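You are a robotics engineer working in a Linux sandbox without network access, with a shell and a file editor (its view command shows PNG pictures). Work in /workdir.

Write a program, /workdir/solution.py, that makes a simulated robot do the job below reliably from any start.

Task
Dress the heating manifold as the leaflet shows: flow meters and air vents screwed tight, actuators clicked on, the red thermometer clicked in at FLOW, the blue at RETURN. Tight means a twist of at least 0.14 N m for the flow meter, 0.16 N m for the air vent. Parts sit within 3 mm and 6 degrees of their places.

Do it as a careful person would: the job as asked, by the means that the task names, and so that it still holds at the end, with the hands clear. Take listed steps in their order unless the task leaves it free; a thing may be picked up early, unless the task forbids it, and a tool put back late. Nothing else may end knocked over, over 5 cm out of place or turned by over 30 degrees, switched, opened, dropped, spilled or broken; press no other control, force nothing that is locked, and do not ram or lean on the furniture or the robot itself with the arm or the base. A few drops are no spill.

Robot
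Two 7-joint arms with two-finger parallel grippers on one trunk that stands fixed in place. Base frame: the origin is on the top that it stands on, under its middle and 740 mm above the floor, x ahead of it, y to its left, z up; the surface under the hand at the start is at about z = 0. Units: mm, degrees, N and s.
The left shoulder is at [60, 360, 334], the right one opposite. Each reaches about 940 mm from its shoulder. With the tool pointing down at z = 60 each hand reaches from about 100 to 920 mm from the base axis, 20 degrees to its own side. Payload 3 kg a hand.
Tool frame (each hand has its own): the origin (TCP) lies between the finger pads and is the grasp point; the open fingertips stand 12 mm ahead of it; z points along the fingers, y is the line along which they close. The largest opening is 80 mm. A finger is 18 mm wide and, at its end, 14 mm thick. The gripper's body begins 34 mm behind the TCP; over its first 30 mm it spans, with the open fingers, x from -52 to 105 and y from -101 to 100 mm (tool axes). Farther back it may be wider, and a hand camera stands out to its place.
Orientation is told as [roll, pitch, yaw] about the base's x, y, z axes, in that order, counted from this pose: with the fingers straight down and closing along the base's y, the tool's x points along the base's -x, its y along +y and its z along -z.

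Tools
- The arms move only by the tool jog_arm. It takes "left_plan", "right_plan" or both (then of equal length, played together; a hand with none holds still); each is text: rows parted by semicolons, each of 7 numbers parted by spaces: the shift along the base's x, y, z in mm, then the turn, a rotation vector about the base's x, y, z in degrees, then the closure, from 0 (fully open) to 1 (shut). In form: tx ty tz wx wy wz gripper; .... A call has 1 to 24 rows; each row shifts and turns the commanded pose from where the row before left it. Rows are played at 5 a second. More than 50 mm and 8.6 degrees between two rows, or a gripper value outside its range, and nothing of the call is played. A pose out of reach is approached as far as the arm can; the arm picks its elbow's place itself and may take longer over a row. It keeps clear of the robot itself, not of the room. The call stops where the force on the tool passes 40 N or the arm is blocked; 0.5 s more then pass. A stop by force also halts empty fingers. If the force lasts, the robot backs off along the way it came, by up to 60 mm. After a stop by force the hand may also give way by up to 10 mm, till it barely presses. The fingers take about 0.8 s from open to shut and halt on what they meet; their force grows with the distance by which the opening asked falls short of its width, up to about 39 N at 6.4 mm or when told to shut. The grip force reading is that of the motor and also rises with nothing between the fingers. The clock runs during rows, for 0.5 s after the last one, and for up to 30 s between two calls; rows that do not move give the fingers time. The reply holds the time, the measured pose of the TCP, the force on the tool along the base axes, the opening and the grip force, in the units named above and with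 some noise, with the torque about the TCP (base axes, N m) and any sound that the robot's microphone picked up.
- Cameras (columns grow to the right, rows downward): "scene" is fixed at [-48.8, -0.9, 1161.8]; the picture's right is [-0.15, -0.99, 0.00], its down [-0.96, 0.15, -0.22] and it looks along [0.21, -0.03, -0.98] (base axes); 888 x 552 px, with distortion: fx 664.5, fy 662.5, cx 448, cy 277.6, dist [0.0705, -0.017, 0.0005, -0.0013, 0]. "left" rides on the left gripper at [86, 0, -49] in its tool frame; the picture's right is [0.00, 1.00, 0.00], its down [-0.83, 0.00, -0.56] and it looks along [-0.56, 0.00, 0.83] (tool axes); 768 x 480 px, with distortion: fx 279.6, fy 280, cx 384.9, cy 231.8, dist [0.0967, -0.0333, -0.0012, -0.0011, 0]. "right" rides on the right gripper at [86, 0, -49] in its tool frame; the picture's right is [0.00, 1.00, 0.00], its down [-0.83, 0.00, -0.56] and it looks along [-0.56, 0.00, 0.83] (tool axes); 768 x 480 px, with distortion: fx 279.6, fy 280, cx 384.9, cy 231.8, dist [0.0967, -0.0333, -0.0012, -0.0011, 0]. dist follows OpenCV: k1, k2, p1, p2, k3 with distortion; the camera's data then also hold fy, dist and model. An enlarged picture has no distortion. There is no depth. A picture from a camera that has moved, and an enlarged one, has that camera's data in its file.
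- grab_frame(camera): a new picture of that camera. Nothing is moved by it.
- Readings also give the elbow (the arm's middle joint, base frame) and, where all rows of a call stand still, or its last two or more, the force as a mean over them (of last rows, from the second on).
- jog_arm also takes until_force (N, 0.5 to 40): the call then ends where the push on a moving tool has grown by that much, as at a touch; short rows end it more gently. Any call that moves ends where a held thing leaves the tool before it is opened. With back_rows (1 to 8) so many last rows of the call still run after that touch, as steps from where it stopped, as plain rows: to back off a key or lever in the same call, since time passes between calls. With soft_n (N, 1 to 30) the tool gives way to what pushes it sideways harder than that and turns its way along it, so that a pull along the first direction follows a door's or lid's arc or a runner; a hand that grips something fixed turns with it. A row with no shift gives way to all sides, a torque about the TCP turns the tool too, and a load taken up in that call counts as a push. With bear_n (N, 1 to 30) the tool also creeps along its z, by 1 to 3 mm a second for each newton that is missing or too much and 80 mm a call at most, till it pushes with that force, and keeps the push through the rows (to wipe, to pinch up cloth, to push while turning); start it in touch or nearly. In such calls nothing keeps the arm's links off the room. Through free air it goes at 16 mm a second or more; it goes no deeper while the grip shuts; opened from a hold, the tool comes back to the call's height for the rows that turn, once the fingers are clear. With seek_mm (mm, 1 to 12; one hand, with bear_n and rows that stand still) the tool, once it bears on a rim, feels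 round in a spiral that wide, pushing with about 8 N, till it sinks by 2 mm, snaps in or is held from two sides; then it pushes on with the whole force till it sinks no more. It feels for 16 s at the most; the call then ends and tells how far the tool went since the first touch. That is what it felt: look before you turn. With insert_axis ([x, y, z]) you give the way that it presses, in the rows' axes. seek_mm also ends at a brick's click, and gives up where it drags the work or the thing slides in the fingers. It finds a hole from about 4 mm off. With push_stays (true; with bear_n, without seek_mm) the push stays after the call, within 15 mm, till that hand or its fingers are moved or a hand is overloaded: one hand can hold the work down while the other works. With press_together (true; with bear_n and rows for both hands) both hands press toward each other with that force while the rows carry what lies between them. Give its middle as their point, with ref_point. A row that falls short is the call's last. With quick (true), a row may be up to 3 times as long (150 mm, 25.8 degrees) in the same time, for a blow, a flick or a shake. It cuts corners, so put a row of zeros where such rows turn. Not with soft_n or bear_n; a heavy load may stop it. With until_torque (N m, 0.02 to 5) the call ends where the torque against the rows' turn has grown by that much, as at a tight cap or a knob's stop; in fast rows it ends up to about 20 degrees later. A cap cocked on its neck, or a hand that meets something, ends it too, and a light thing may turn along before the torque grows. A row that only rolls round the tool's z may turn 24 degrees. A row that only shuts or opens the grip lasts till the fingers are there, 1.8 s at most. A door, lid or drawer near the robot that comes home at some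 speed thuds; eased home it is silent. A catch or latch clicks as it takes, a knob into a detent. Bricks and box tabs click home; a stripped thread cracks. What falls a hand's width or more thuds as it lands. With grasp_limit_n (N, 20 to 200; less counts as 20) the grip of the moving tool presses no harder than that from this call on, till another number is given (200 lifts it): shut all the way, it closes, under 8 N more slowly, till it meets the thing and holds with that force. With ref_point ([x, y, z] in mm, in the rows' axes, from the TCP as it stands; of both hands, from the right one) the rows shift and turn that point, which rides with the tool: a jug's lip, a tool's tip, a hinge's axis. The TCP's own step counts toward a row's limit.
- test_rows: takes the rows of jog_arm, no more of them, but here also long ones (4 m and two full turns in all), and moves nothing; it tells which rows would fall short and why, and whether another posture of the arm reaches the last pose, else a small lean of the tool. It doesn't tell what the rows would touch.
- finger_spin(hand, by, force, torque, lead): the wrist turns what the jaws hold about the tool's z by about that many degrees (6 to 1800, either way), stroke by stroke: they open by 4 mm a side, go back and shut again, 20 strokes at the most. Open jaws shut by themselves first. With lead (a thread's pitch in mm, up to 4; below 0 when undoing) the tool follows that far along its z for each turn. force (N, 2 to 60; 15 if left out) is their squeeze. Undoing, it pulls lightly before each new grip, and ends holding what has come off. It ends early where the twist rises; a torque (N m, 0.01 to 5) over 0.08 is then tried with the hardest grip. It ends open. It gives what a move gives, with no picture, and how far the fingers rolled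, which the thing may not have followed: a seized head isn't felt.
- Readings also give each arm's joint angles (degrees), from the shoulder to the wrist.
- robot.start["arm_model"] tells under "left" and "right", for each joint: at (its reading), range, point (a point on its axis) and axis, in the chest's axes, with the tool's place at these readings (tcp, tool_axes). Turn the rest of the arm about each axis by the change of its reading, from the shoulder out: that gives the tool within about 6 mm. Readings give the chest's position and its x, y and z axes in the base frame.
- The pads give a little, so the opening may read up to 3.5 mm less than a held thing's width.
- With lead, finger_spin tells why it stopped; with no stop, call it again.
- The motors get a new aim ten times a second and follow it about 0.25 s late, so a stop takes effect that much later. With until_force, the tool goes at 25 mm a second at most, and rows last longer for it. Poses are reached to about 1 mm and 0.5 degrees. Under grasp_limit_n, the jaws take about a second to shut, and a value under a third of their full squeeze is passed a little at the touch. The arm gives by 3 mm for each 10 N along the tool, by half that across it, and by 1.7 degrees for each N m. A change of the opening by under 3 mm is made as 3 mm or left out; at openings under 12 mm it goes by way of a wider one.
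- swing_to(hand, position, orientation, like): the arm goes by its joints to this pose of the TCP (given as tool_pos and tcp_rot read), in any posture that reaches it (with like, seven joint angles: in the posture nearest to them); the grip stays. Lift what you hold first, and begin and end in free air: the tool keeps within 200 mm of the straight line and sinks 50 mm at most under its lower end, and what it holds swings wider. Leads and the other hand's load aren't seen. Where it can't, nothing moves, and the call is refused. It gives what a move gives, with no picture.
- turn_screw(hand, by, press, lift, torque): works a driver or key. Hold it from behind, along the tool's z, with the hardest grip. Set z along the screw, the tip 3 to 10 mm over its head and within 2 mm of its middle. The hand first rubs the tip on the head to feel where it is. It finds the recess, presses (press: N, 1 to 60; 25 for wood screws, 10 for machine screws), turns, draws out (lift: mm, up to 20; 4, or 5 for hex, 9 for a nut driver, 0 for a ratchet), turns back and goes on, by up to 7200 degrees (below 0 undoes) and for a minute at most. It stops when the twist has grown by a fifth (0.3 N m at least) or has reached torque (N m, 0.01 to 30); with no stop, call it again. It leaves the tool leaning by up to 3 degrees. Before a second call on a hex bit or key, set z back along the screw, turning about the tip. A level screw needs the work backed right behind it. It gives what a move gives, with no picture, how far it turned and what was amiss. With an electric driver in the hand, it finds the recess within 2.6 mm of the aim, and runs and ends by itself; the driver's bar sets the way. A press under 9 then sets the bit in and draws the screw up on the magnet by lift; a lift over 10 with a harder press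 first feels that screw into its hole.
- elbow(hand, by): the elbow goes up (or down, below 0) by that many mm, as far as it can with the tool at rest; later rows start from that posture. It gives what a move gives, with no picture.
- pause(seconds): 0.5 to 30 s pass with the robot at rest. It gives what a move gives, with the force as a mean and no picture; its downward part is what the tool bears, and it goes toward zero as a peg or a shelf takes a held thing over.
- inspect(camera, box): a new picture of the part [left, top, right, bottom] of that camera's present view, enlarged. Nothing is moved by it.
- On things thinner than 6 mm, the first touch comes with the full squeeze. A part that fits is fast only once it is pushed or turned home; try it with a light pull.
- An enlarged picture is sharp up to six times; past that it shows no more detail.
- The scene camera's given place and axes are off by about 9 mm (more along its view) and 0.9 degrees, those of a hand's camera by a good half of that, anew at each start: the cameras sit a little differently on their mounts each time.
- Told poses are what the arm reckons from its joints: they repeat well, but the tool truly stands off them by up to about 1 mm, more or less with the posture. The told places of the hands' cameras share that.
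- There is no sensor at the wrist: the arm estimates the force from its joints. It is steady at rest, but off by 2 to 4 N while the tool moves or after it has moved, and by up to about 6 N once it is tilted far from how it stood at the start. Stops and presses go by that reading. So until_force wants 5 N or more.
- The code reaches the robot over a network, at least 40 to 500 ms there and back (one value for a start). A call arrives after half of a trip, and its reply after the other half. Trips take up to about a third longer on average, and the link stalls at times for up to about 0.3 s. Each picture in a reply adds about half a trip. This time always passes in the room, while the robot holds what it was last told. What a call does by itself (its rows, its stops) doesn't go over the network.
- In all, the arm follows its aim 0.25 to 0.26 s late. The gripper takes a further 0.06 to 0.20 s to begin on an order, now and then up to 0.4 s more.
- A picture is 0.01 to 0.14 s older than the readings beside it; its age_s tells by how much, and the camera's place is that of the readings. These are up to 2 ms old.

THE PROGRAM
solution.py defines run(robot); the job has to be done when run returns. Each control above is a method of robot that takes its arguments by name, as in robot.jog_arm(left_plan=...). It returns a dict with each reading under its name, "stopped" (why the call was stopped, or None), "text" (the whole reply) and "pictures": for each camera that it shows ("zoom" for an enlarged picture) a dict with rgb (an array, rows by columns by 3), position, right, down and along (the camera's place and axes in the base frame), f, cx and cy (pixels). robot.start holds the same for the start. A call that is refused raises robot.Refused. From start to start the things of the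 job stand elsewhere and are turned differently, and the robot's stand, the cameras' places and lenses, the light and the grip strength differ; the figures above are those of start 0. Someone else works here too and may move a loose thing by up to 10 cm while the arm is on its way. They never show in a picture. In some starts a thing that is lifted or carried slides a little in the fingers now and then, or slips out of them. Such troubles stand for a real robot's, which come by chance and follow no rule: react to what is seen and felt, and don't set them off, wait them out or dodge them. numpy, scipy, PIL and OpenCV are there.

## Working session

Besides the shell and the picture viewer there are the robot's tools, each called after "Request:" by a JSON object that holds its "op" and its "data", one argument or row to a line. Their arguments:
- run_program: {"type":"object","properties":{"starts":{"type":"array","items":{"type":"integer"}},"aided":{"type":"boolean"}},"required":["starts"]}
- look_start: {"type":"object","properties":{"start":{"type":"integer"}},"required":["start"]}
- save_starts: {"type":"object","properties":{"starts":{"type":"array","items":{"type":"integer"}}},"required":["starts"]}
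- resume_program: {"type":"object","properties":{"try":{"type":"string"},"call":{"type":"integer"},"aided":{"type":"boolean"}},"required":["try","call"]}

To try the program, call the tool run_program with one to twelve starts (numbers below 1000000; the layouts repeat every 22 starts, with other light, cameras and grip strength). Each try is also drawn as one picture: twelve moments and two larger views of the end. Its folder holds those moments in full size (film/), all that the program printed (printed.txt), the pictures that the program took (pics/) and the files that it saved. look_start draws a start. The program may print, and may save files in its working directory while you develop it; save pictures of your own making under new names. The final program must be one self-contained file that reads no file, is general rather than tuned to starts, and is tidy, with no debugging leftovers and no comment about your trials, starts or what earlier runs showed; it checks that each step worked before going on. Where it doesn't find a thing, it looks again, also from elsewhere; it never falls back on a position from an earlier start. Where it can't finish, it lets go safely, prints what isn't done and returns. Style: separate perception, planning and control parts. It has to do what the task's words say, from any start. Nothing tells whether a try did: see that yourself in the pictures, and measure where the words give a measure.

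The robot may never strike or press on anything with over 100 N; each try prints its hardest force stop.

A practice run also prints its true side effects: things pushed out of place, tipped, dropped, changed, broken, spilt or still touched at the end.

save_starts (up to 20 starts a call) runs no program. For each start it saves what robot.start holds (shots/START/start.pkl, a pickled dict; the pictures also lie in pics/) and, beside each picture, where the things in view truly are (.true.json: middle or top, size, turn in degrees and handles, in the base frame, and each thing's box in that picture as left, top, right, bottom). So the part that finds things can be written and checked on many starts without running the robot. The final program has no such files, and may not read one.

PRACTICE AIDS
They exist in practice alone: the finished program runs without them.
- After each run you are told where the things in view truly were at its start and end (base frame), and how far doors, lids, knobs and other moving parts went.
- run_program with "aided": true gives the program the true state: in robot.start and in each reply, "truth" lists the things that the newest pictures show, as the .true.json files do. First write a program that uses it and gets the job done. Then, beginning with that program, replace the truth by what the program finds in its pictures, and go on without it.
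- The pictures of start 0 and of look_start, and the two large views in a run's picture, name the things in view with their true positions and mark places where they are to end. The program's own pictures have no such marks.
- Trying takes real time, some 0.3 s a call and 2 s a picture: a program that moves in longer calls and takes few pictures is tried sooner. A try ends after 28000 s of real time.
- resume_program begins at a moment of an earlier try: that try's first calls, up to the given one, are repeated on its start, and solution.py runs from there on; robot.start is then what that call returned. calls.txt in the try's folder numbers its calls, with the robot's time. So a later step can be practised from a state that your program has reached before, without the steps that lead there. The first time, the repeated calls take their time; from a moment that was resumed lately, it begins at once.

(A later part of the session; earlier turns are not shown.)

```bash
cd /workdir; cat dev/lg.sh dev/L; for s in 58 59 60; do echo == $s; grep -E "MOVE|TROUBLE|RECOUNT|REFUSED" runs/044_start$s/log.txt | tail -22 | cut -c1-230; done
```

```text
#!/bin/bash
# lg.sh RUN [pattern] : the gist of a run's log
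grep -E "${2:-MOVE|TROUBLE|TIGHT|RECOUNT|REFUSED|stopped|heard}" /workdir/runs/$1*/log.txt | sed -E 's/; the commanded pose.*//; s/np.float64//g' | cut -c1-${3:-200}
#!/bin/bash
awk -v a=$2 -v b=$3 '{n=substr($1,2)+0} n>=a&&n<=b' /workdir/runs/$1*/log.txt | sed -E 's/; the commanded pose.*//; s/np.float64//g' | grep -v REFUSED| cut -c1-${4:-190}
== 58
[737] MOVE adapter ring ^ right h14.3 t55 s0 r0 [ 185.2 -448.8    5.5] tilt 0 -> [ 280.  -400.     5.5] cost 0.1 0.3 cpu 121
[756] MOVE adapter ring 3 left h14 t0 s0 r0 [ 279.5 -399.9    5.5] tilt 0 -> [ 283.9 -165.2   72. ] cost 0.7 0.7 cpu 123
[783] MOVE adapter ring ^ right h14.3 t55 s0 r0 [ 144.3 -233.6    5.5] tilt 0 -> [180.   50.    5.5] cost 0.3 0.5 cpu 128
[805] MOVE adapter ring 4 left h14 t0 s0 r0 [179.4  50.2   5.5] tilt 0 -> [ 283.9 -215.2   72. ] cost 0.6 0.7 cpu 130
[827] MOVE actuator 1 right h38 t0 s0 r0 [ 396.3 -375.9   26.5] tilt 0 -> [283.9 -65.2  93. ] cost 0.5 0.1 cpu 131
[839] TROUBLE the actuator slipped out of the fingers
[846] RECOUNT gone [] new [] missing ['actuator'] cpu 136
[900] RECOUNT gone [] new [('actuator', [156.0, -422.0, 20.0], 90)] missing [] cpu 150
[900] MOVE actuator ^ left h35 t70 s0 r0 [526.8 348.7  20.5] tilt 90 -> [480.  350.   26.5] cost 0.2 0.2 cpu 151
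[922] MOVE actuator 1 left h38 t0 s0 r0 [477.8 351.8  26.5] tilt 0 -> [283.9 -65.2  93. ] cost 0.1 0.0 cpu 153
[948] MOVE actuator ^ right h35 t70 s0 r0 [ 444.7 -453.9   20.5] tilt 90 -> [ 530.  -550.    26.5] cost 1.0 0.6 cpu 156
[970] MOVE actuator 2 right h38 t0 s0 r0 [ 530.  -550.8   26.5] tilt 0 -> [ 283.9 -115.2   93. ] cost 0.0 0.6 cpu 158
[996] MOVE actuator ^ right h35 t70 s0 r0 [ 375.5 -550.4   20.5] tilt 90 -> [380.  200.   26.5] cost 1.4 0.4 cpu 167
[1010] TROUBLE swing_to was refused: it found no way there; nothing moved
[1009] REFUSED swing_to right [369.72, -545.53, 200.0] [35.6, -10.5, -54.5, 146.1, 144.5, -24.5, -133.5] from [22.3, 13.3, -38.0, 151.4, 131.9, 0.9, -109.5]
[1012] TROUBLE swing_to was refused: it found no way there; nothing moved
[1011] REFUSED swing_to right [594.7, -423.74, 361.31] [24.5, -16.8, -31.0, 141.3, 82.0, 20.7, -75.8] from [37.5, -11.1, -55.7, 146.6, 141.9, -24.8, -130.4]
[1025] MOVE actuator 3 left h38 t0 s0 r0 [378.8 200.6  26.5] tilt 0 -> [ 283.9 -165.2   93. ] cost 0.1 0.0 cpu 169
[1103] RECOUNT gone [] new [] missing [] cpu 174
[1153] RECOUNT gone [] new [] missing [] cpu 176
[1206] RECOUNT gone [] new [] missing [] cpu 178
[1206] TROUBLE there is no actuator that the arms can get at
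== 59
[801] MOVE red thermometer at FLOW left h28 t0 s0 r0 [464.6   8.   22. ] tilt 0 -> [374.2 104.6  84.1] cost 0.6 0.1 cpu 111
[820] MOVE blue thermometer at RETURN left h28 t15 s0 r0 [463.5 123.9  16. ] tilt 0 -> [284.2 104.6  84.1] cost 1.3 0.1 cpu 112
[841] MOVE adapter ring 1 right h14 t0 s0 r0 [ 454.6 -413.2    5.5] tilt 0 -> [284.2  35.6  72. ] cost 0.0 0.5 cpu 115
[865] MOVE adapter ring 2 right h14 t0 s0 r0 [ 502.8 -262.3    5.5] tilt 0 -> [284.3 -14.4  72. ] cost 0.1 0.7 cpu 116
[887] MOVE adapter ring ^ right h14.3 t55 s0 r0 [ 125.  -165.8    5.5] tilt 0 -> [ 480.  -450.     5.5] cost 0.3 0.4 cpu 120
[910] MOVE adapter ring 3 right h14 t0 s0 r0 [ 480.3 -449.5    5.5] tilt 0 -> [284.3 -64.4  72. ] cost 0.0 0.7 cpu 121
[933] MOVE adapter ring ^ right h14.3 t55 s0 r0 [ 134.3 -242.8    5.5] tilt 0 -> [ 480.  -450.     5.5] cost 0.2 0.4 cpu 123
[956] MOVE adapter ring 4 right h14 t0 s0 r0 [ 480.8 -450.     5.5] tilt 0 -> [ 284.3 -114.4   72. ] cost 0.0 1.3 cpu 124
[979] MOVE actuator 1 left h38 t0 s0 r0 [ 319.9 -394.    26.5] tilt 0 -> [284.2  35.6  93. ] cost 0.3 0.1 cpu 126
[1009] MOVE actuator ^ right h35 t70 s0 r0 [ 581.4 -332.1   20.5] tilt 90 -> [ 530.  -400.    26.5] cost 0.6 0.6 cpu 128
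[1021] TROUBLE the actuator slipped out of the fingers
[1030] RECOUNT gone [] new [] missing ['actuator'] cpu 132
[1085] RECOUNT gone [] new [] missing ['actuator'] cpu 144
[1085] MOVE actuator ^ right h35 t70 s0 r15 [ 393.7 -289.4   20.5] tilt 90 -> [ 480.  -350.    26.5] cost 2.0 0.3 cpu 144
[1105] MOVE actuator 2 right h38 t0 s0 r0 [ 480.6 -349.4   26.5] tilt 0 -> [284.3 -14.4  93. ] cost 0.1 0.0 cpu 146
[1133] MOVE actuator ~ left h26 t90 s0 r0 [ 264.2 -273.1   20.5] tilt 90 -> [480.  350.   20.5] cost 0.5 0.2 cpu 148
[1156] MOVE actuator ^ left h35 t70 s0 r0 [480.3 347.   20.5] tilt 90 -> [480.  350.   26.5] cost 0.2 0.3 cpu 149
[1175] MOVE actuator 3 left h38 t0 s0 r0 [480.3 349.9  26.5] tilt 0 -> [284.3 -64.4  93. ] cost 0.1 0.0 cpu 151
[1253] RECOUNT gone [] new [] missing ['actuator'] cpu 167
[1303] RECOUNT gone [] new [] missing ['actuator'] cpu 182
[1356] RECOUNT gone [] new [] missing ['actuator'] cpu 192
[1356] TROUBLE there is no actuator that the arms can get at
== 60
[532] MOVE locking collar 3 left h20 t0 s0 r0 [181.8 -33.7   8. ] tilt 0 -> [374.7 -64.7  79.5] cost 0.1 0.4 cpu 85
[550] MOVE locking collar ^ left h14.3 t55 s0 r0 [108.  242.1   8. ] tilt 0 -> [480. 300.   8.] cost 0.3 0.2 cpu 86
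[571] MOVE locking collar 4 left h20 t0 s0 r0 [480.9 299.7   8. ] tilt 0 -> [ 374.7 -114.7   79.5] cost 0.1 0.4 cpu 87
[592] MOVE red thermometer at FLOW left h28 t0 s0 r0 [465.1   7.4  22. ] tilt 0 -> [374.7 104.3  84.1] cost 0.6 0.1 cpu 88
[612] MOVE blue thermometer at RETURN right h28 t0 s0 r0 [464.9  83.6  22. ] tilt 0 -> [284.7 104.3  84.1] cost 0.6 0.1 cpu 90
[635] MOVE adapter ring 1 right h14 t0 s0 r0 [ 411.5 -241.8    5.5] tilt 0 -> [284.7  35.3  72. ] cost 0.7 0.5 cpu 91
[657] MOVE adapter ring 2 left h14 t0 s0 r0 [ 180.7 -200.9    5.5] tilt 0 -> [284.7 -14.7  72. ] cost 0.7 0.7 cpu 92
[668] TROUBLE the adapter ring slipped out of the fingers
[675] RECOUNT gone [('actuator', [316.0, -278.0, 20.0], 90)] new [('adapter ring', [183.0, -201.0, 6.0], 0)] missing ['actuator'] cpu 96
[675] MOVE adapter ring 2 left h14 t0 s0 r0 [ 182.6 -201.2    5.5] tilt 0 -> [284.7 -14.7  72. ] cost 0.7 0.7 cpu 97
[695] MOVE adapter ring ^ right h14.3 t55 s0 r0 [ 173.4 -384.9    5.5] tilt 0 -> [ 580.  -500.     5.5] cost 1.3 0.6 cpu 100
[705] TROUBLE the fingers did not close on the adapter ring
[707] RECOUNT gone [] new [] missing ['adapter ring', 'actuator'] cpu 100
[761] RECOUNT gone [] new [('adapter ring', [146.0, -380.0, 6.0], 0), ('actuator', [317.0, -278.0, 20.0], 90)] missing [] cpu 119
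[761] MOVE adapter ring ^ right h14.3 t55 s0 r0 [  62.  -238.8    5.5] tilt 0 -> [ 580.  -500.     5.5] cost 1.9 0.6 cpu 120
[783] MOVE adapter ring 3 right h14 t0 s0 r0 [ 579.8 -499.9    5.5] tilt 0 -> [284.7 -64.7  72. ] cost 0.0 0.7 cpu 121
[858] RECOUNT gone [] new [] missing [] cpu 125
[860] TROUBLE swing_to was refused: it found no way there; nothing moved
[859] REFUSED swing_to left [486.63, 365.27, 242.8] [-0.3, -4.7, -0.4, 135.7, -0.2, 65.2, -0.5] from [-3.4, -45.2, -0.5, 100.3, -1.5, 54.7, -89.1]
[909] RECOUNT gone [] new [] missing [] cpu 129
[962] RECOUNT gone [] new [] missing [] cpu 132
[962] TROUBLE there is no adapter ring that the arms can get at
```

```bash
cd /workdir; cat src/50_plan.py
```

```text
@dataclass(frozen=True)
class Grip:
    """Fingers across a part: its width between them, the height on its axis where they meet it, how far they lean
    from the axis (the camera goes toward the top) and how far ahead of the TCP the axis passes.
    On a lying part they may come down skewed about the vertical, to swing it into line as they shut, or rolled
    about its axis. On the table the part is let go with its axis at the tilt of release."""

    width: float
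    height: float
    tilt: float = 0.0
    ahead: float = 0.0
    release: float = 0.0
    skew: float = 0.0
    roll: float = 0.0

    @cached_property
    def held(self):
        """The part's pose in the tool's frame."""
        R = turn(self.tilt * EY) @ TOOL_DOWN
        return Pose(self.height * UP - self.ahead * R[:, 2], R).inverse()

    @property
    def straddle(self):
        """The opening at which the fingers first touch the part."""
        skew = np.radians(abs(self.skew))
        return self.width / np.cos(skew) + 18 * np.tan(skew)

    @property
    def cost(self):
        """Skewed, slanted and shallow grips are less sure, and one that leaves a part upside down gains little."""
        slant = abs(np.sin(np.radians(2 * self.tilt))) / 4
        return (abs(self.skew) + abs(self.roll)) / 50 + slant + ramp(self.ahead, 6, 12) + 1.5 * (self.release == 180)

    def taking(self, kind, pose, pitch=10):
        """The poses of the tool in which it may take a part."""
        if abs(pose.axis[2]) > 0.95:
            spins = () if self.skew or self.roll else range(0, 360, pitch)
        else:
            side = unit(np.cross(pose.axis, UP))
            pose = Pose(pose.p, np.column_stack([np.cross(side, pose.axis), side, pose.axis]))
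            spins = (self.roll, self.roll + 180)
        tools = [pose * Pose(np.zeros(3), turn(spin * UP)) * self.held.inverse() for spin in spins]
        return [tool.turned(turn(self.skew * UP), tool.p) for tool in tools]

    def leaving(self, kind, taken, spot, heading):
        """The part's pose as it is let go at a spot, and the poses of the tool that have it there."""
        goal = kind.resting(spot, heading, self.release)
        return goal, replace(self, skew=0.0, roll=0.0).taking(kind, goal, 20)


@dataclass(frozen=True)
class Pinch:
    """Fingers that close along a part that lies at a tilt, from one opening down to a width, with the TCP ahead of
    the part's middle and above it. A leaning thermometer rises onto its rim between them."""

    width: float
    straddle: float
    along: float
    above: float
    release: float
    cost = 0.8

    def taking(self, kind, pose):
        if abs(angle_between(pose.axis, UP) - self.release) > 15:
            return []
        heading = heading_of(pose.axis)
        tcp = kind.middle(pose) + self.along * direction(heading) + self.above * UP
        return [Pose(tcp, turn((heading + side + skew) * UP) @ turn(lean * EY) @ TOOL_DOWN)
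                for side, skew, lean in grid([90, -90], [0, 12, -12], [*span(24, 6), 35, 45, 55])]

    def leaving(self, kind, taken, spot, heading):
        goal = kind.resting(spot, heading, self.release)
        return goal, [tool for tool in self.taking(kind, goal) if np.allclose(
            turn(-heading * UP) @ tool.R, turn(-heading_of(taken[0].axis) * UP) @ taken[1].R, atol=0.01)]


class Hook:
    """The tip of the lower one of two wide open fingers, set into a standing ring or collar to draw it over the table."""

    straddle, cost = 78, 0.0

    @cached_property
    def sets(self):
        """Poses of the tool, from the middle of the part's top, in which the tip goes well into the bore."""
        tips, tools = np.vstack([solid.surface(1) for solid in fingers(80)[::4]]), []
        for pitch, roll in grid((-30, -20, 0, 20, 35, 48), (-32, -20, -8, 8, 20, 32)):
            R = turn(pitch * EY) @ turn(roll * EX) @ TOOL_DOWN
            points = np.float32(tips @ R.T)
            for rim in points[:, 2].min() + np.arange(8, 4, -0.5):
                middle, radius = cv2.minEnclosingCircle(points[points[:, 2] < rim, :2])
                if radius < 11.2:
                    tools.append(Pose(-np.r_[middle, rim], R))
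                    break
        return tools

    def taking(self, kind, pose):
        if kind not in (RING, COLLAR) or pose.axis[2] < 0.95:
            return []
        return [Pose(pose.at(kind.height), turn(yaw * UP)) * tool for yaw in range(0, 360, 8) for tool in self.sets]


def ground_room(lean, above, roll=0.0, width=0.0):
    """How far to draw a leaning hand back from a point so that it stays clear of the ground below that point."""
    lean, roll = np.radians(np.abs([lean, roll]))
    lowest = max(12 + 9 * np.tan(lean) + (width / 2 + 18) * np.tan(roll), 52 * np.tan(lean) - 45)
    return max(0.0, lowest - (above - 1.6) / np.cos(lean) / np.cos(roll))


def upright_grips(width, height, ground=0.0):
    """Grips on a standing part. The flattest one reaches in closest to the arms' bases, and is never held low."""
    heights = {tilt: height for tilt in (0, 15, -15, 25, -25, 35, 45)} | {55: max(height, 14.3)}
    return [Grip(width, at, tilt, ground_room(tilt, at - ground)) for tilt, at in heights.items()]


def lying_grips(kind, width, height, tilts, release, lying=None, skews=(0,), rolls=(0,)):
    """Grips on a part that rests at a tilt, its usual one unless another is given."""
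    rests = [kind.tilts[0] if lying is None else lying, release]
    above = [kind.resting(np.zeros(3), 0, rest).at(height)[2] for rest in rests]
    return [Grip(width, height, tilt, max(ground_room(rests[0] - abs(tilt), above[0], roll, width),
                                          ground_room(rests[1] - abs(tilt), above[1])), release, skew, roll)
            for skew, roll, tilt in grid(skews, rolls, tilts) if not (skew and roll)]


def cross_grips(kind, width, height, skews, rolls):
    """Grips with which a lying part is moved as it lies."""
    return lying_grips(kind, width, height, (90, -90, 70, -70, 110, -110, 130, -50, 145, -35), kind.tilts[0],
                       skews=(0, *skews, *-np.array(skews)), rolls=(0, *rolls, *-np.array(rolls)))


# Grips with which a part can be fitted, put on its foot elsewhere, and laid down elsewhere; the best come first.
FITTING = {METER: [Grip(16, 44)], VENT: [Grip(32, 37)], COLLAR: [Grip(34, 20)], RING: [Grip(33, 14)],
           ACTUATOR: [Grip(41, 38)], **{kind: upright_grips(40, 28, 18.4) + [Grip(40, 25, 60, 3)] for kind in DIALS}}
STANDING = {METER: upright_grips(16, 44) + lying_grips(METER, 16, 42, (72, 77, 67), 0),
            VENT: upright_grips(32, 35) + lying_grips(VENT, 32, 34, (63, 55, 70), 0, rolls=(0, 15, -15)),
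            ACTUATOR: upright_grips(41, 36) + lying_grips(ACTUATOR, 41, 35, (63, 55, 70), 0, rolls=(0, 15, -15)),
            COLLAR: upright_grips(34, 12) + lying_grips(COLLAR, 34, 8, (75, 65), 32, rolls=(0, 15, -15)),
            RING: upright_grips(33, 9.5) + lying_grips(RING, 33, 5.5, (75, 65), 32, rolls=(0, 15, -15)),
            RED_DIAL: [], BLUE_DIAL: []}
SHIFTING = {METER: [*cross_grips(METER, 16, 36, (20, 40, 55), ()), *cross_grips(METER, 16, 46, (20, 40), ()),
                    *cross_grips(METER, 24, 11, (20, 40), (12,)), Pinch(54, 58, 0, 4, 96.7), Pinch(54, 58, 0, 9, 96.7)],
            VENT: [*cross_grips(VENT, 32, 28, (20, 40), (12, 24)), Pinch(54, 56, 0, 2, 90), Pinch(54, 56, 0, 9, 90)],
            ACTUATOR: [*cross_grips(ACTUATOR, 41, 26, (20, 35), (12, 24)), Pinch(34, 56, 0, -6, 90),
                       *lying_grips(ACTUATOR, 41, 16, (143, 150), 95, lying=180),
                       *lying_grips(ACTUATOR, 41, 16, (180, 160, 200), 180, lying=180)],
            COLLAR: [*cross_grips(COLLAR, 34, 8, (), (15,)), Pinch(16, 22, 0, 5, 90), Pinch(16, 22, 0, 18, 90)],
            RING: [*cross_grips(RING, 33, 5.5, (), (15,)), Pinch(11, 18, 0, 5, 90), Pinch(11, 18, 0, 18, 90)],
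            **{kind: [*lying_grips(kind, 40, 25, (48, -48, 30, -30, 70, -70), 48.4),
                      *(Pinch(14, 70, 22, above, 48.4) for above in (24.5, 27)),
                      *lying_grips(kind, 40, 25, (155,), 100, lying=180), Pinch(14, 24, 9, 18, 90)] for kind in DIALS}}


@dataclass(eq=False)
class Seat:
    """Where a part ends, and the shape and pose of what it goes over or into there."""

    name: str
    kind: Kind
    pose: Pose
    guide: Lathe
    base: Pose
    part: Part = None

    @property
    def mouth(self):
        """How far above its place the part meets the guide."""
        return self.base.at(self.guide.height)[2] - self.pose.p[2]

    @property
    def drop(self):
        """How far above its place the part is let go: a flow meter is longer than the fingers."""
        return 5.0 if self.kind is COLLAR else 0.0


def leaflet_steps(manifold):
    """All seats, in the leaflet's order."""
    bars = {"FLOW": manifold.FLOW, "RETURN": manifold.RETURN}

    def row(kind, guide, bar):
        bases = [manifold.on_bar(bars[bar], y) for y in manifold.CIRCUITS]
        return [Seat(f"{kind.name} {i}", kind, base, guide, base) for i, base in enumerate(bases, 1)]

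    def end(kind, guide, bar, y, height):
        return Seat(f"{kind.name} at {bar}", kind, manifold.on_bar(bars[bar], y, height), guide,
                    manifold.on_bar(bars[bar], y))

    return [*row(METER, manifold.METER_STUD, "FLOW"),
            *(end(VENT, manifold.VENT_STUD, bar, manifold.VENT_END, 0.0) for bar in bars),
            *row(COLLAR, METER, "FLOW"),
            *(end(kind, manifold.WELL, bar, manifold.WELL_END, 1.6) for kind, bar in zip((RED_DIAL, BLUE_DIAL), bars)),
            *row(RING, manifold.VALVE, "RETURN"), *row(ACTUATOR, RING, "RETURN")]


@dataclass
class Stop:
    """A pose of the tool that is reached straight down from a posture above it, with the jaws at an opening."""

    tool: Pose
    rise: float
    joints: np.ndarray
    opening: float
    cost: float

    @property
    def hover(self):
        return self.tool.shifted(self.rise * UP)


@dataclass
class Move:
    """One part is taken up and brought to a goal, where it is let go: its seat, or a better place on the table."""

    side: str
    part: Part
    grip: Grip | Pinch | Hook
    pick: Stop
    goal: Pose
    put: Stop
    seat: Seat = None

    @property
    def held(self):
        return self.put.tool.inverse() * self.goal

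    @property
    def strain(self):
        """How hard the part is to take."""
        return self.pick.cost + self.grip.cost

    @property
    def cost(self):
        return self.strain + self.put.cost


class Reach:
    """The stops that one arm has among some solids, with the other arm parked."""

    RISE = 65.0

    def __init__(self, world, side, solids):
        self.side, self.chain, self.barred = side, world.chains[side], world.barred[side]
        solids = solids + world.arm_solids(other(side), parked=True)
        self.for_arm, self.for_hand = Obstacles(solids), Obstacles(solids + KEEP_OUT)

    def _clearance(self, points, rise):
        """The gap that points keep beside things on their way down; negative if they touch something at its end."""
        if points[:, 2].min() < 1 or self.for_hand.gap(points, far=1) < 1:
            return -1.0
        return self.for_hand.gap(np.vstack([points + up * UP for up in (6, rise / 2, rise)]), far=14)

    def room(self, tool, width, rise=RISE):
        """The gap that the hand keeps on its way down, and the widest play of its jaws; None if it touches."""
        if tool.axis[2] > -0.25 or any(tool.is_near(barred, 15, angle) for barred, angle in self.barred):
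            return None
        body = self._clearance(tool(HAND_POINTS), rise)
        for play in (14, 8, 5, 2):
            if width + play <= 80 and body > play / 3:
                room = min(body, self._clearance(tool(finger_points(round(width + play))), rise))
                if room > play / 3:
                    return room, play
        return None

    def _stop(self, tool, opening, rise, cost):
        low = self.chain.solve(tool)
        high = None if low is None else self.chain.solve(tool.shifted(rise * UP), low)
        if high is None or np.abs(high - low).max() > 35:
            return None
        gap = min(arm_gap(self.chain, q, self.for_arm) for q in (low, high))
        awkward = max(self.chain.awkwardness(q) for q in (low, high))
        if gap < 8 or awkward > 3:
            return None
        return Stop(tool, rise, high, opening, cost + awkward + ramp(gap, 30, 8) / 2 + abs(low[6] + 45) / 600)

    def stop(self, tools, width, rise=RISE):
        """The easiest stop at one of some poses of the tool, round something of a width; None if there is none."""
        best, stride = None, len(tools) // 18 + 1
        for batch in (tools[i::stride] for i in range(stride)):
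            if best and best.cost < 0.4:
                break
            free = [(ramp(room[0], 14, 2) + 4 / room[1] - 0.3, width + room[1], tool)
                    for tool in batch if (room := self.room(tool, width, rise))]
            for cost, opening, tool in sorted(free, key=lambda entry: entry[0]):
                if best and best.cost < cost + 0.15:
                    break
                stop = self._stop(tool, opening, rise, cost)
                if stop and (best is None or stop.cost < best.cost):
                    best = stop
        return best

    def free_spots(self, near):
        """Places on the table with room round them, those near a point and in easy reach first."""
        spots = grid(np.arange(180, 620, 50), np.arange(-550, 551, 50), [0])
        room = np.min([solid.distance(spots + 12 * UP) for solid in self.for_hand.solids]
                      + [np.linalg.norm((spots - tool.p)[:, :2], axis=1) for tool, _ in self.barred], 0)
        reach = np.linalg.norm((spots - self.chain.shoulder)[:, :2], axis=1)
        cost = np.linalg.norm(spots - near, axis=1) / 400 + np.abs(reach - 440) / 150 + 2 * ramp(room, 130, 55)
        order = np.argsort(cost)
        return [tuple(spot) for spot in spots[order][room[order] > 55]]


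class Planner:
    """Chooses the next move toward filling a seat: fit a part, else stand one up, else shift one into the open.
    If the seat's turn has not come yet, the seats before it count as filled by then."""

    def __init__(self, world, seat, before=()):
        self.world, self.seat = world, seat
        coming = [solid for earlier in before for solid in Part(earlier.kind, earlier.pose).solids]
        gone = [part for kind in {earlier.kind for earlier in before} - {seat.kind} for part in world.loose(kind)]
        self.now = cache(lambda side, part: Reach(world, side, world.things([part])))
        self.then = cache(lambda side, part: Reach(world, side, world.things([part, *gone]) + coming))
        self.has_spot = cache(lambda side, part, grip: any(self._puts(side, part, grip, (part.pose, None))))
        self.seating, self.handy = cache(self.seating), cache(self.handy)

    def seating(self, side, part, grip):
        """The stop at which an arm has a part over the seat."""
        seat = self.seat
        tools = grip.taking(seat.kind, seat.pose.shifted(seat.drop * UP), 4)
        return self.then(side, part).stop(tools, grip.width, seat.mouth - seat.drop + 48)

    def fits(self, part, pose):
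        """Ways to fit a part from a pose; more slanted grips are tried only while none is easy."""
        moves = []
        for grip in FITTING[part.kind]:
            for side in HANDS:
                pick = self.then(side, part).stop(grip.taking(part.kind, pose), grip.straddle)
                if pick and (put := self.seating(side, part, grip)):
                    moves.append(Move(side, part, grip, pick, self.seat.pose.shifted(self.seat.drop * UP), put, self.seat))
            if any(move.cost < 1.2 for move in moves):
                break
        return moves

    def picks(self, grips, part, pose, reach):
        """The easiest ways to take a part up with one of some grips, a few for each arm."""
        ways = []
        for side in HANDS:
            found = []
            for grip in sorted(grips, key=lambda grip: grip.cost):
                if sum(strain < grip.cost + 0.2 for strain, *_ in found) >= 3:
                    break
                if pick := reach(side, part).stop(grip.taking(part.kind, pose), grip.straddle):
                    found.append((pick.cost + grip.cost, side, grip, pick))
            ways += sorted(found, key=lambda entry: entry[0])[:3]
        return sorted(ways, key=lambda entry: entry[0])

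    def handy(self, part, spot, heading, tilt):
        """Whether a part that rests at a spot is easy to fit from there, or to turn further toward its foot."""
        pose = part.kind.resting(spot, heading, tilt)
        if any(move.pick.cost < 1 and move.put.cost < 1.8 for move in self.fits(part, pose)):
            return True
        onward = [grip for grip in (SHIFTING if tilt == 180 else STANDING)[part.kind] if grip.release < tilt]
        return any(pick.cost < 1 and self.has_spot(side, part, grip)
                   for _, side, grip, pick in self.picks(onward, part, pose, self.then))

    def _puts(self, side, part, grip, taken):
        """The poses at handy spots in which an arm can let a part go, each with its stop.
        Taken holds the poses of the part and of the tool as it is picked up."""
        reach, tilt = self.now(side, part), part.kind.settled(grip.release)
        headings = range(0, 360, 45) if grip.release % 180 else (0,)
        for spot, heading in itertools.product(reach.free_spots(taken[0].p)[:20 if tilt % 180 else 50], headings):
            goal, tools = grip.leaving(part.kind, taken, spot, heading)
            put = reach.stop(tools, grip.straddle)
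            if put and put.cost < 1.6 and self.handy(part, spot, heading if tilt else 0, tilt):
                yield goal, put

    def _relocations(self, grips, part, pose):
        """Ways to bring a part to a handy spot with the easiest of some grips that will do."""
        moves = []
        for _, side, grip, pick in self.picks(grips, part, pose, self.now):
            for goal, put in itertools.islice(self._puts(side, part, grip, (pose, pick.tool)), 5):
                moves.append(Move(side, part, grip, pick, goal, put))
                if put.cost < 0.7:
                    break
            if moves:
                break
        return moves

    def stands(self, part, pose):
        return self._relocations(STANDING[part.kind], part, pose)

    def shifts(self, part, pose):
        return self._relocations(SHIFTING[part.kind], part, pose)

    def drags(self, part, pose):
        """Ways to draw a part to a place close by where it is easier to take."""
        kind, hook, goals = part.kind, Hook(), []
        sets = {side: [tool for tool in hook.taking(kind, pose) if self.now(side, part).room(tool, hook.straddle)]
                for side in HANDS}
        things, body = Obstacles(self.world.things([part])), load_points(kind, pose.shifted(UP))
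        for length, heading in grid((35, 60, 90), range(0, 360, 30)) if any(sets.values()) else ():
            shift = length * direction(heading)
            if things.gap(np.vstack([body + share * shift for share in (0.25, 0.5, 0.75, 1)]), far=1) > 0:
                goals.append((self.strain(part, pose.shifted(shift), 0.6) + length / 200, tuple(shift)))
        moves = []
        for _, shift in sorted(goal for goal in goals if goal[0] < 2)[:8]:
            for side in HANDS:
                reach, shift = self.now(side, part), np.array(shift)
                pick = reach.stop([tool for tool in sets[side] if all(
                    reach.room(tool.shifted(share * shift), hook.straddle) for share in (1, 0.5))], hook.straddle)
                if pick and (put := reach.stop([pick.tool.shifted(shift)], hook.straddle)):
                    moves.append(Move(side, part, hook, pick, pose.shifted(shift), put))
            if any(move.pick.cost < 3 for move in moves):
                break
        return moves

    def next_move(self, parts, fitting=True):
        """The easiest move of one of the parts in a grip. One that has to be followed by others counts as harder."""
        if not any(self.seating(side, parts[0], grip) for grip in FITTING[self.seat.kind] for side in HANDS):
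            return None
        found = []
        for more, ways in ((0, self.fits), (2, self.stands), (4, self.shifts))[not fitting:]:
            if any(extra + move.strain < more + 0.5 for extra, move in found):
                break
            found += [(more, move) for part in parts for move in ways(part, part.pose)]
        return min(found, key=lambda entry: entry[0] + entry[1].cost)[1] if found else None

    def strain(self, part, pose, enough):
        """How hard a part will be to take from a pose when the seat's turn has come; less than enough is not sought."""
        least, kind = np.inf, part.kind
        for grip, side in itertools.product(FITTING[kind] + STANDING[kind] + SHIFTING[kind], HANDS):
            if least > max(enough, grip.cost):
                pick = self.then(side, part).stop(grip.taking(kind, pose), grip.straddle)
                least = min(least, pick.cost + grip.cost) if pick else least
        return least


class Agenda:
    """Decides which part is moved next."""

    def __init__(self, world):
        self.world, self.seats, self.lasting = world, leaflet_steps(world.manifold), []

    @property
    def todo(self):
        return [seat for seat in self.seats if not seat.part]

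    def _planner_for(self, kind):
        """A planner for the time at which the last part of a kind is fitted."""
        todo = self.todo
        last = max(i for i, seat in enumerate(todo) if seat.kind is kind)
        return Planner(self.world, todo[last], todo[:last])

    def _unblocking(self, part):
        """A move for the nearest loose neighbour of a part."""
        neighbours = [other for other in self.world.parts if not other.seated and other is not part]
        for other in sorted(neighbours, key=lambda other: np.linalg.norm(other.middle - part.middle)):
            if np.linalg.norm(other.middle - part.middle) > 140:
                break
            if move := self._planner_for(other.kind).next_move([other], fitting=False):
                return move
        return None

    def _freeing(self, part):
        """A move toward freeing a part that no grip gets at: if it is not its neighbours' fault, it is dragged."""
        alone = copy.copy(self.world)
        alone.parts = [other for other in self.world.parts if other.seated or other is part]
        if Planner(alone, self.todo[0]).strain(part, part.pose, 2.5) <= 2.5 and (move := self._unblocking(part)):
            return move
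        drags = self._planner_for(part.kind).drags(part, part.pose)
        return min(drags, key=lambda move: move.cost) if drags else self._unblocking(part)

    def _rescue(self):
        """A move for a part near the manifold that the parts still to be fitted would shut in."""
        for part in self.world.parts:
            near = min(solid.distance(part.middle[None])[0] for solid in self.world.manifold.bars) < 130
            if near and not part.seated and part.pose not in self.lasting:
                planner = self._planner_for(part.kind)
                if planner.strain(part, part.pose, 1.6) <= 1.6:
                    self.lasting.append(part.pose)
                elif move := planner.next_move([part], fitting=False) or self._freeing(part):
                    return move
        return None

    def next_move(self):
        """The next move toward filling the first empty seat; None if there is none."""
        seat = self.todo[0]
        planner, parts = Planner(self.world, seat), self.world.loose(seat.kind)
        if perched := [part for part in parts if part.perched]:
            return planner.next_move(perched)
        if move := self._rescue() or (parts and planner.next_move(parts)):
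            return move
        return next((move for part in parts if (move := self._freeing(part))), None)
```

```bash
cd /workdir; cat src/40_chain.py src/45_world.py
```

```text
# ======================================================================================
# Planning
# ======================================================================================


class Chain:
    """Kinematics of one arm. The first three axes meet in the shoulder, the fifth and sixth in the wrist."""

    MARGIN = 4.0
    EASE = np.array([20, 20, 20, 8, 20, 15, 20])

    def __init__(self, model, chest):
        self.zero = np.array(model["at"], float)
        self.low, self.high = np.array(model["range"], float).T + [[self.MARGIN], [-self.MARGIN]]
        self.points = chest(model["point"])
        self.axes = unit(np.array(model["axis"]) @ chest.R.T)
        self.tool = chest * Pose(model["tcp"], Rotation.from_matrix(np.transpose(model["tool_axes"])).as_matrix())
        self.shoulder = self.points[0]
        self.neutral = np.array([10.0, -25.0, 0.0, 135.0, 0.0, 80.0, 0.0])

    def forward(self, q):
        """The tool's pose and each joint's point."""
        R, shift, points = np.eye(3), np.zeros(3), np.empty((7, 3))
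        for i, change in enumerate(q - self.zero):
            points[i] = R @ self.points[i] + shift
            R = R @ turn(self.axes[i] * change)
            shift = points[i] - R @ self.points[i]
        return Pose(shift, R) * self.tool, points

    def _pair(self, i, a, b, branch):
        """Turns of joints i and i + 1 that together take a to b."""
        u, v = self.axes[i], self.axes[i + 1]
        rest = np.sum(a * a, -1) - (b @ u) ** 2 - (a @ v) ** 2
        between = np.outer(b @ u, u) + np.outer(a @ v, v) + np.outer(branch * np.sqrt(rest), np.cross(u, v))
        return angle_about(u, between, b), angle_about(v, a, between)

    def _postures(self, target, rolls):
        """All postures that reach a pose of the tool with the last joint at one of the given angles."""
        shoulder, elbow, wrist, flange = self.points[[0, 3, 4, 6]]
        roll, hand_branch, arm_branch = grid(rolls, [1, -1], [1, -1]).T
        change = np.zeros((7, len(roll)))
        change[6] = roll - self.zero[6]
        motion = target * self.tool.inverse()
        R = motion.R @ turns(self.axes[6], -change[6])
        upper, lower, reach = shoulder - elbow, wrist - elbow, shoulder - motion(flange) - R @ (wrist - flange)
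        with np.errstate(invalid="ignore"):
            cosine = (upper @ upper + lower @ lower - np.sum(reach * reach, 1)) / 2
            opening = np.degrees(np.arccos(cosine / np.linalg.norm(upper) / np.linalg.norm(lower)))
            change[3] = angle_about(self.axes[3], lower, upper) - opening
            unbend = turns(self.axes[3], -change[3])
            change[4:6] = self._pair(4, np.einsum("nij,ni->nj", R, reach), unbend @ upper - lower, hand_branch)
            R = R @ turns(self.axes[5], -change[5]) @ turns(self.axes[4], -change[4]) @ unbend
            change[0:2] = self._pair(0, np.tile(self.axes[2], (len(R), 1)), R @ self.axes[2], arm_branch)
            twist = turns(self.axes[1], -change[1]) @ turns(self.axes[0], -change[0]) @ R
            change[2] = angle_about(self.axes[2], self.axes[1], twist @ self.axes[1])
            middle = (self.low + self.high) / 2
            q = (self.zero + change.T - middle + 180) % 360 - 180 + middle
            return q[np.all((q >= self.low) & (q <= self.high), 1)]

    def awkwardness(self, q):
        """Grows with the elbow's swing to the side and its nearness to the trunk, with the wrist's twist
        and with the nearness of a joint's limit."""
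        first, second, third = map(turns, self.axes[:3], np.atleast_2d(q - self.zero).T)
        elbow = self.shoulder + first @ second @ third @ (self.points[3] - self.shoulder)
        crowded = ramp(TRUNK.distance(elbow), 110, 50).reshape(q.shape[:-1])
        tight = ramp(np.minimum(q - self.low, self.high - q), self.EASE, 0)
        swing = np.abs(q[..., 2]) * ramp(np.abs(q[..., 1]), -1, 10)
        return swing / 60 + 2 * crowded + np.abs(q[..., 4]) / 200 + np.sum(tight ** 2, -1)

    def solve(self, target, near=None):
        """The easiest posture for a pose of the tool, or the one nearest to a given posture; None if out of reach."""
        rolls = np.arange(self.low[6], self.high[6], 3) if near is None else near[6] + span(45, 3)
        for _ in range(2):
            found = self._postures(target, rolls)
            if not len(found):
                return None
            q = found[np.argmin(self.awkwardness(found) if near is None else np.sum((found - near) ** 2, 1))]
            rolls = q[6] + span(3, 0.125)
        return q


@dataclass(eq=False)
class Part:
    """A part lies loose, is perched on its seat without being home, or is seated. A jammed one would not screw down."""

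    kind: Kind
    pose: Pose
    seated: bool = False
    perched: bool = False
    jammed: bool = False

    @property
    def solids(self):
        return [solid.moved(self.pose) for solid in self.kind.solids]

    @property
    def middle(self):
        return self.kind.middle(self.pose)


HAND_POINTS = np.vstack([solid.surface(11) for solid in HAND])


@cache
def finger_points(opening):
    return np.vstack([solid.surface(7) for solid in fingers(opening)])


def hand_points(opening):
    return np.vstack([HAND_POINTS, finger_points(opening)])


def load_points(kind, pose):
    return pose(np.vstack([solid.surface(7) for solid in kind.solids]))


class Obstacles:
    """A set of solids, and how far points keep from them."""

    FAR = 60.0

    def __init__(self, solids):
        self.solids = solids
        self.p, self.R = (np.array([getattr(solid.pose, name) for solid in solids]) for name in "pR")
        self.half = np.array([solid.half for solid in solids])

    def gap(self, points, radii=0.0, far=FAR):
        """The least distance between the solids and balls round the points, up to far."""
        low, high = points.min(0), points.max(0)
        middle = np.einsum("ij,ijk->ik", (low + high) / 2 - self.p, self.R)
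        outside = np.abs(middle) - self.half - (high - low) / 2 @ np.abs(self.R)
        bounds, least = np.linalg.norm(np.maximum(outside, 0), axis=1) - np.max(radii), far
        for i in np.argsort(bounds):
            if bounds[i] >= least or least < 0:
                break
            least = min(least, np.min(self.solids[i].distance(points) - radii))
        return least


class World:
    """Everything that is known to be on the table, and where the arms are."""

    def __init__(self, chains):
        self.chains, self.joints = chains, {}
        self.manifold, self.leaflet, self.parts = None, None, []
        self.surveyed = False
        self.barred = {side: [] for side in HANDS}

    def furniture(self):
        if self.manifold is None:
            return list(STAND)
        leaflet = [Leaflet.solid(self.leaflet)] if self.leaflet else []
        return STAND + self.manifold.solids + leaflet

    def unknown(self):
        """Room that has to stay free until it has been looked at."""
        if self.surveyed:
            return []
        low = Solid.box((-200, 900), (-900, 900), (-50, 90))
        if self.manifold is None:
            return [low, Solid.box((590, 900), (-900, 900), (0, 280)), Solid.box((-200, 900), (-900, -520), (0, 2000))]
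        return [low, Leaflet.solid((self.manifold.pose * Leaflet.USUAL).shifted(-20 * EX), wider=150)]

    def parked(self, side):
        """A folded posture high above the arm's own base, with the hand's flat side toward the wall."""
        return np.array([-5.0 if side == "left" else 5.0, -45.0, 0.0, 100.0, 0.0, 55.0, -90.0])

    def arm_solids(self, side, parked=False):
        joints = self.parked(side) if parked else self.joints[side]
        tool, points = self.chains[side].forward(joints)
        links = [Solid.rod(a - 50 * unit(b - a), b + 50 * unit(b - a), radius)
                 for a, b, radius in ((points[0], points[3], 90), (points[3], points[4], 80))]
        pivot = 130 * direction(joints[0] + 90)
        return links + [Solid.rod(points[0] - pivot, points[0] + pivot, 65), Solid.rod(tool.at(12), tool.at(-270), 115)]

    def things(self, but=()):
        """The solids of all that stands on the table."""
        fittings = self.manifold.fittings if self.manifold else []
        return (self.furniture() + [Solid.rod(pose.p, pose.at(shape.height), shape.radius) for shape, pose in fittings]
                + [solid for part in self.parts if part not in but for solid in part.solids])

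    def obstacles(self, side):
        """What one arm has to keep clear of."""
        return self.things() + self.unknown() + self.arm_solids(other(side))

    def loose(self, kind):
        return [part for part in self.parts if part.kind is kind and not part.seated]

    def missing(self):
        """The kinds of which not all parts have been found."""
        return [kind for kind in KINDS if sum(part.kind is kind for part in self.parts) < kind.count]


def other(side):
    return HANDS[1 - HANDS.index(side)]


def arm_gap(chain, q, obstacles):
    """How far the elbow, the forearm and the wrist keep from the table, the robot's trunk and the obstacles."""
    tool, points = chain.forward(q)
    elbow, wrist = points[3], points[4]
    balls = np.vstack([np.linspace(elbow, wrist, 7), tool.at(-210), tool([40, -40, -135]), tool([40, 40, -135])])
    radii = np.array([80, 80, 75, 70, 70, 70, 65, 60, 35, 35])
    return min(obstacles.gap(balls, radii), np.min(balls[:, 2] - radii), np.min(TRUNK.distance(balls[:3]) - radii[:3]))


class Router:
    """Finds ways for one arm through free air, as postures that are joined by straight lines in joint space."""

    GAP = 15.0

    def __init__(self, world, side, body, shunned=()):
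        self.chain, self.body, self.shunned = world.chains[side], body, shunned
        self.for_arm, self.for_hand = Obstacles(world.obstacles(side)), Obstacles(world.obstacles(side) + KEEP_OUT)

    def gap(self, q):
        if any(np.linalg.norm(q - posture) < 14 for posture in self.shunned):
            return -np.inf
        points = self.chain.forward(q)[0](self.body)
        return min(self.for_hand.gap(points), points[:, 2].min(), arm_gap(self.chain, q, self.for_arm))

    def _leg(self, a, b):
        """Postures along a straight leg, closer together where it passes near something; None if it is blocked."""
        count = int(np.abs(b - a).max() / 4) + 2
        line = np.linspace(a, b, count)
        ends = [min(self.GAP, self.gap(q)) - 2 for q in (a, b)]
        stops, last, least = [], a, np.inf
        for i, q in enumerate(line[1:], 1):
            gap = self.gap(q)
            if gap < min(self.GAP, ends[0] + 2 * i, ends[1] + 2 * (count - 1 - i)):
                return None
            least = min(least, gap)
            if i == count - 1 or np.abs(q - last)[:6].max() > (60 if least >= Obstacles.FAR else 25):
                stops.append(q)
                last, least = q, np.inf
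        return stops

    def _raised(self, q, height):
        """A posture like q with the tool at a height, and drawn in toward the arm's easy reach."""
        tool, shoulder = self.chain.forward(q)[0], self.chain.shoulder
        out = (tool.p - shoulder) * [1, 1, 0]
        reach = np.linalg.norm(out)
        pull = unit(out) * (np.clip(reach, 400, 480) - reach) * ramp(height, 200, 320)
        return self.chain.solve(tool.shifted(pull + max(0.0, height - tool.p[2]) * UP), q)

    def _simple_ways(self, start, goal):
        ways = [[]]
        for height in (200, 280, 380):
            first, last = self._raised(start, height), self._raised(goal, height)
            ways += [[first], [last], [first, last]]
        ways += [[*way[:1], self.chain.neutral, *way[1:]] for way in ways[::3]]
        return (way for way in ways if all(q is not None and self.gap(q) >= self.GAP for q in way))

    def _explored_ways(self, start, goal):
        """Grows a tree of free legs from either end until the two meet."""
        random, trees = np.random.default_rng(0), ([[start]], [[goal]])
        for i in range(600):
            own, far = trees[i % 2], trees[1 - i % 2]
            aim = random.choice([start, goal, self.chain.neutral]) + random.normal(0, [35, 25, 20, 25, 50, 35, 50])
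            path = min(own, key=lambda path: np.linalg.norm(path[-1] - aim))
            q = np.clip(path[-1] + 40 * unit(aim - path[-1]), self.chain.low, self.chain.high)
            if self.gap(q) > self.GAP and self._leg(path[-1], q):
                own.append([*path, q])
                meeting = min(far, key=lambda path: np.linalg.norm(path[-1] - q))
                if self._leg(q, meeting[-1]):
                    way = [*path[1:], q, *meeting[:0:-1]]
                    yield way[::-1] if i % 2 else way

    def route(self, start, goal):
        for way in itertools.chain(self._simple_ways(start, goal), self._explored_ways(start, goal)):
            stops = []
            for a, b in itertools.pairwise([start, *way, goal]):
                leg = self._leg(a, b)
                if leg is None:
                    break
                stops += leg
            else:
                return stops
        return None


def camera_over(target, distance, heading, lean):
    """The tool's pose with which its camera looks at a point, leaning from straight down toward a heading."""
    R = turn(heading * UP) @ turn((angle_between(HAND_CAMERA.axis, UP) - lean) * EY) @ TOOL_DOWN
    return Pose(target - R @ HAND_CAMERA.at(distance), R)


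def vantages(world, side, target, distance, heading, lean, body):
    """Postures from which a hand camera sees a point, the nearest to the wanted view first."""
    router, found = Router(world, side, body), []
    for swing, tip, back in grid([0, 30, -30, 60, -60, 90, -90], [0, 12, 25], [1, 1.25]):
        tool = camera_over(target, distance * back, heading + swing, lean + tip)
        found.append((abs(swing) / 60 + tip / 20 + (back - 1) * 3, tool))
    for _, tool in sorted(found, key=lambda entry: entry[0]):
        q = router.chain.solve(tool)
        if q is None or router.chain.awkwardness(q) > 1 or router.gap(q) < 35:
            continue
        if min(solid.first_hit(tool(HAND_CAMERA.p), (target - tool(HAND_CAMERA.p))[None])[0]
               for solid in world.furniture()) > 0.9:
            yield q
```

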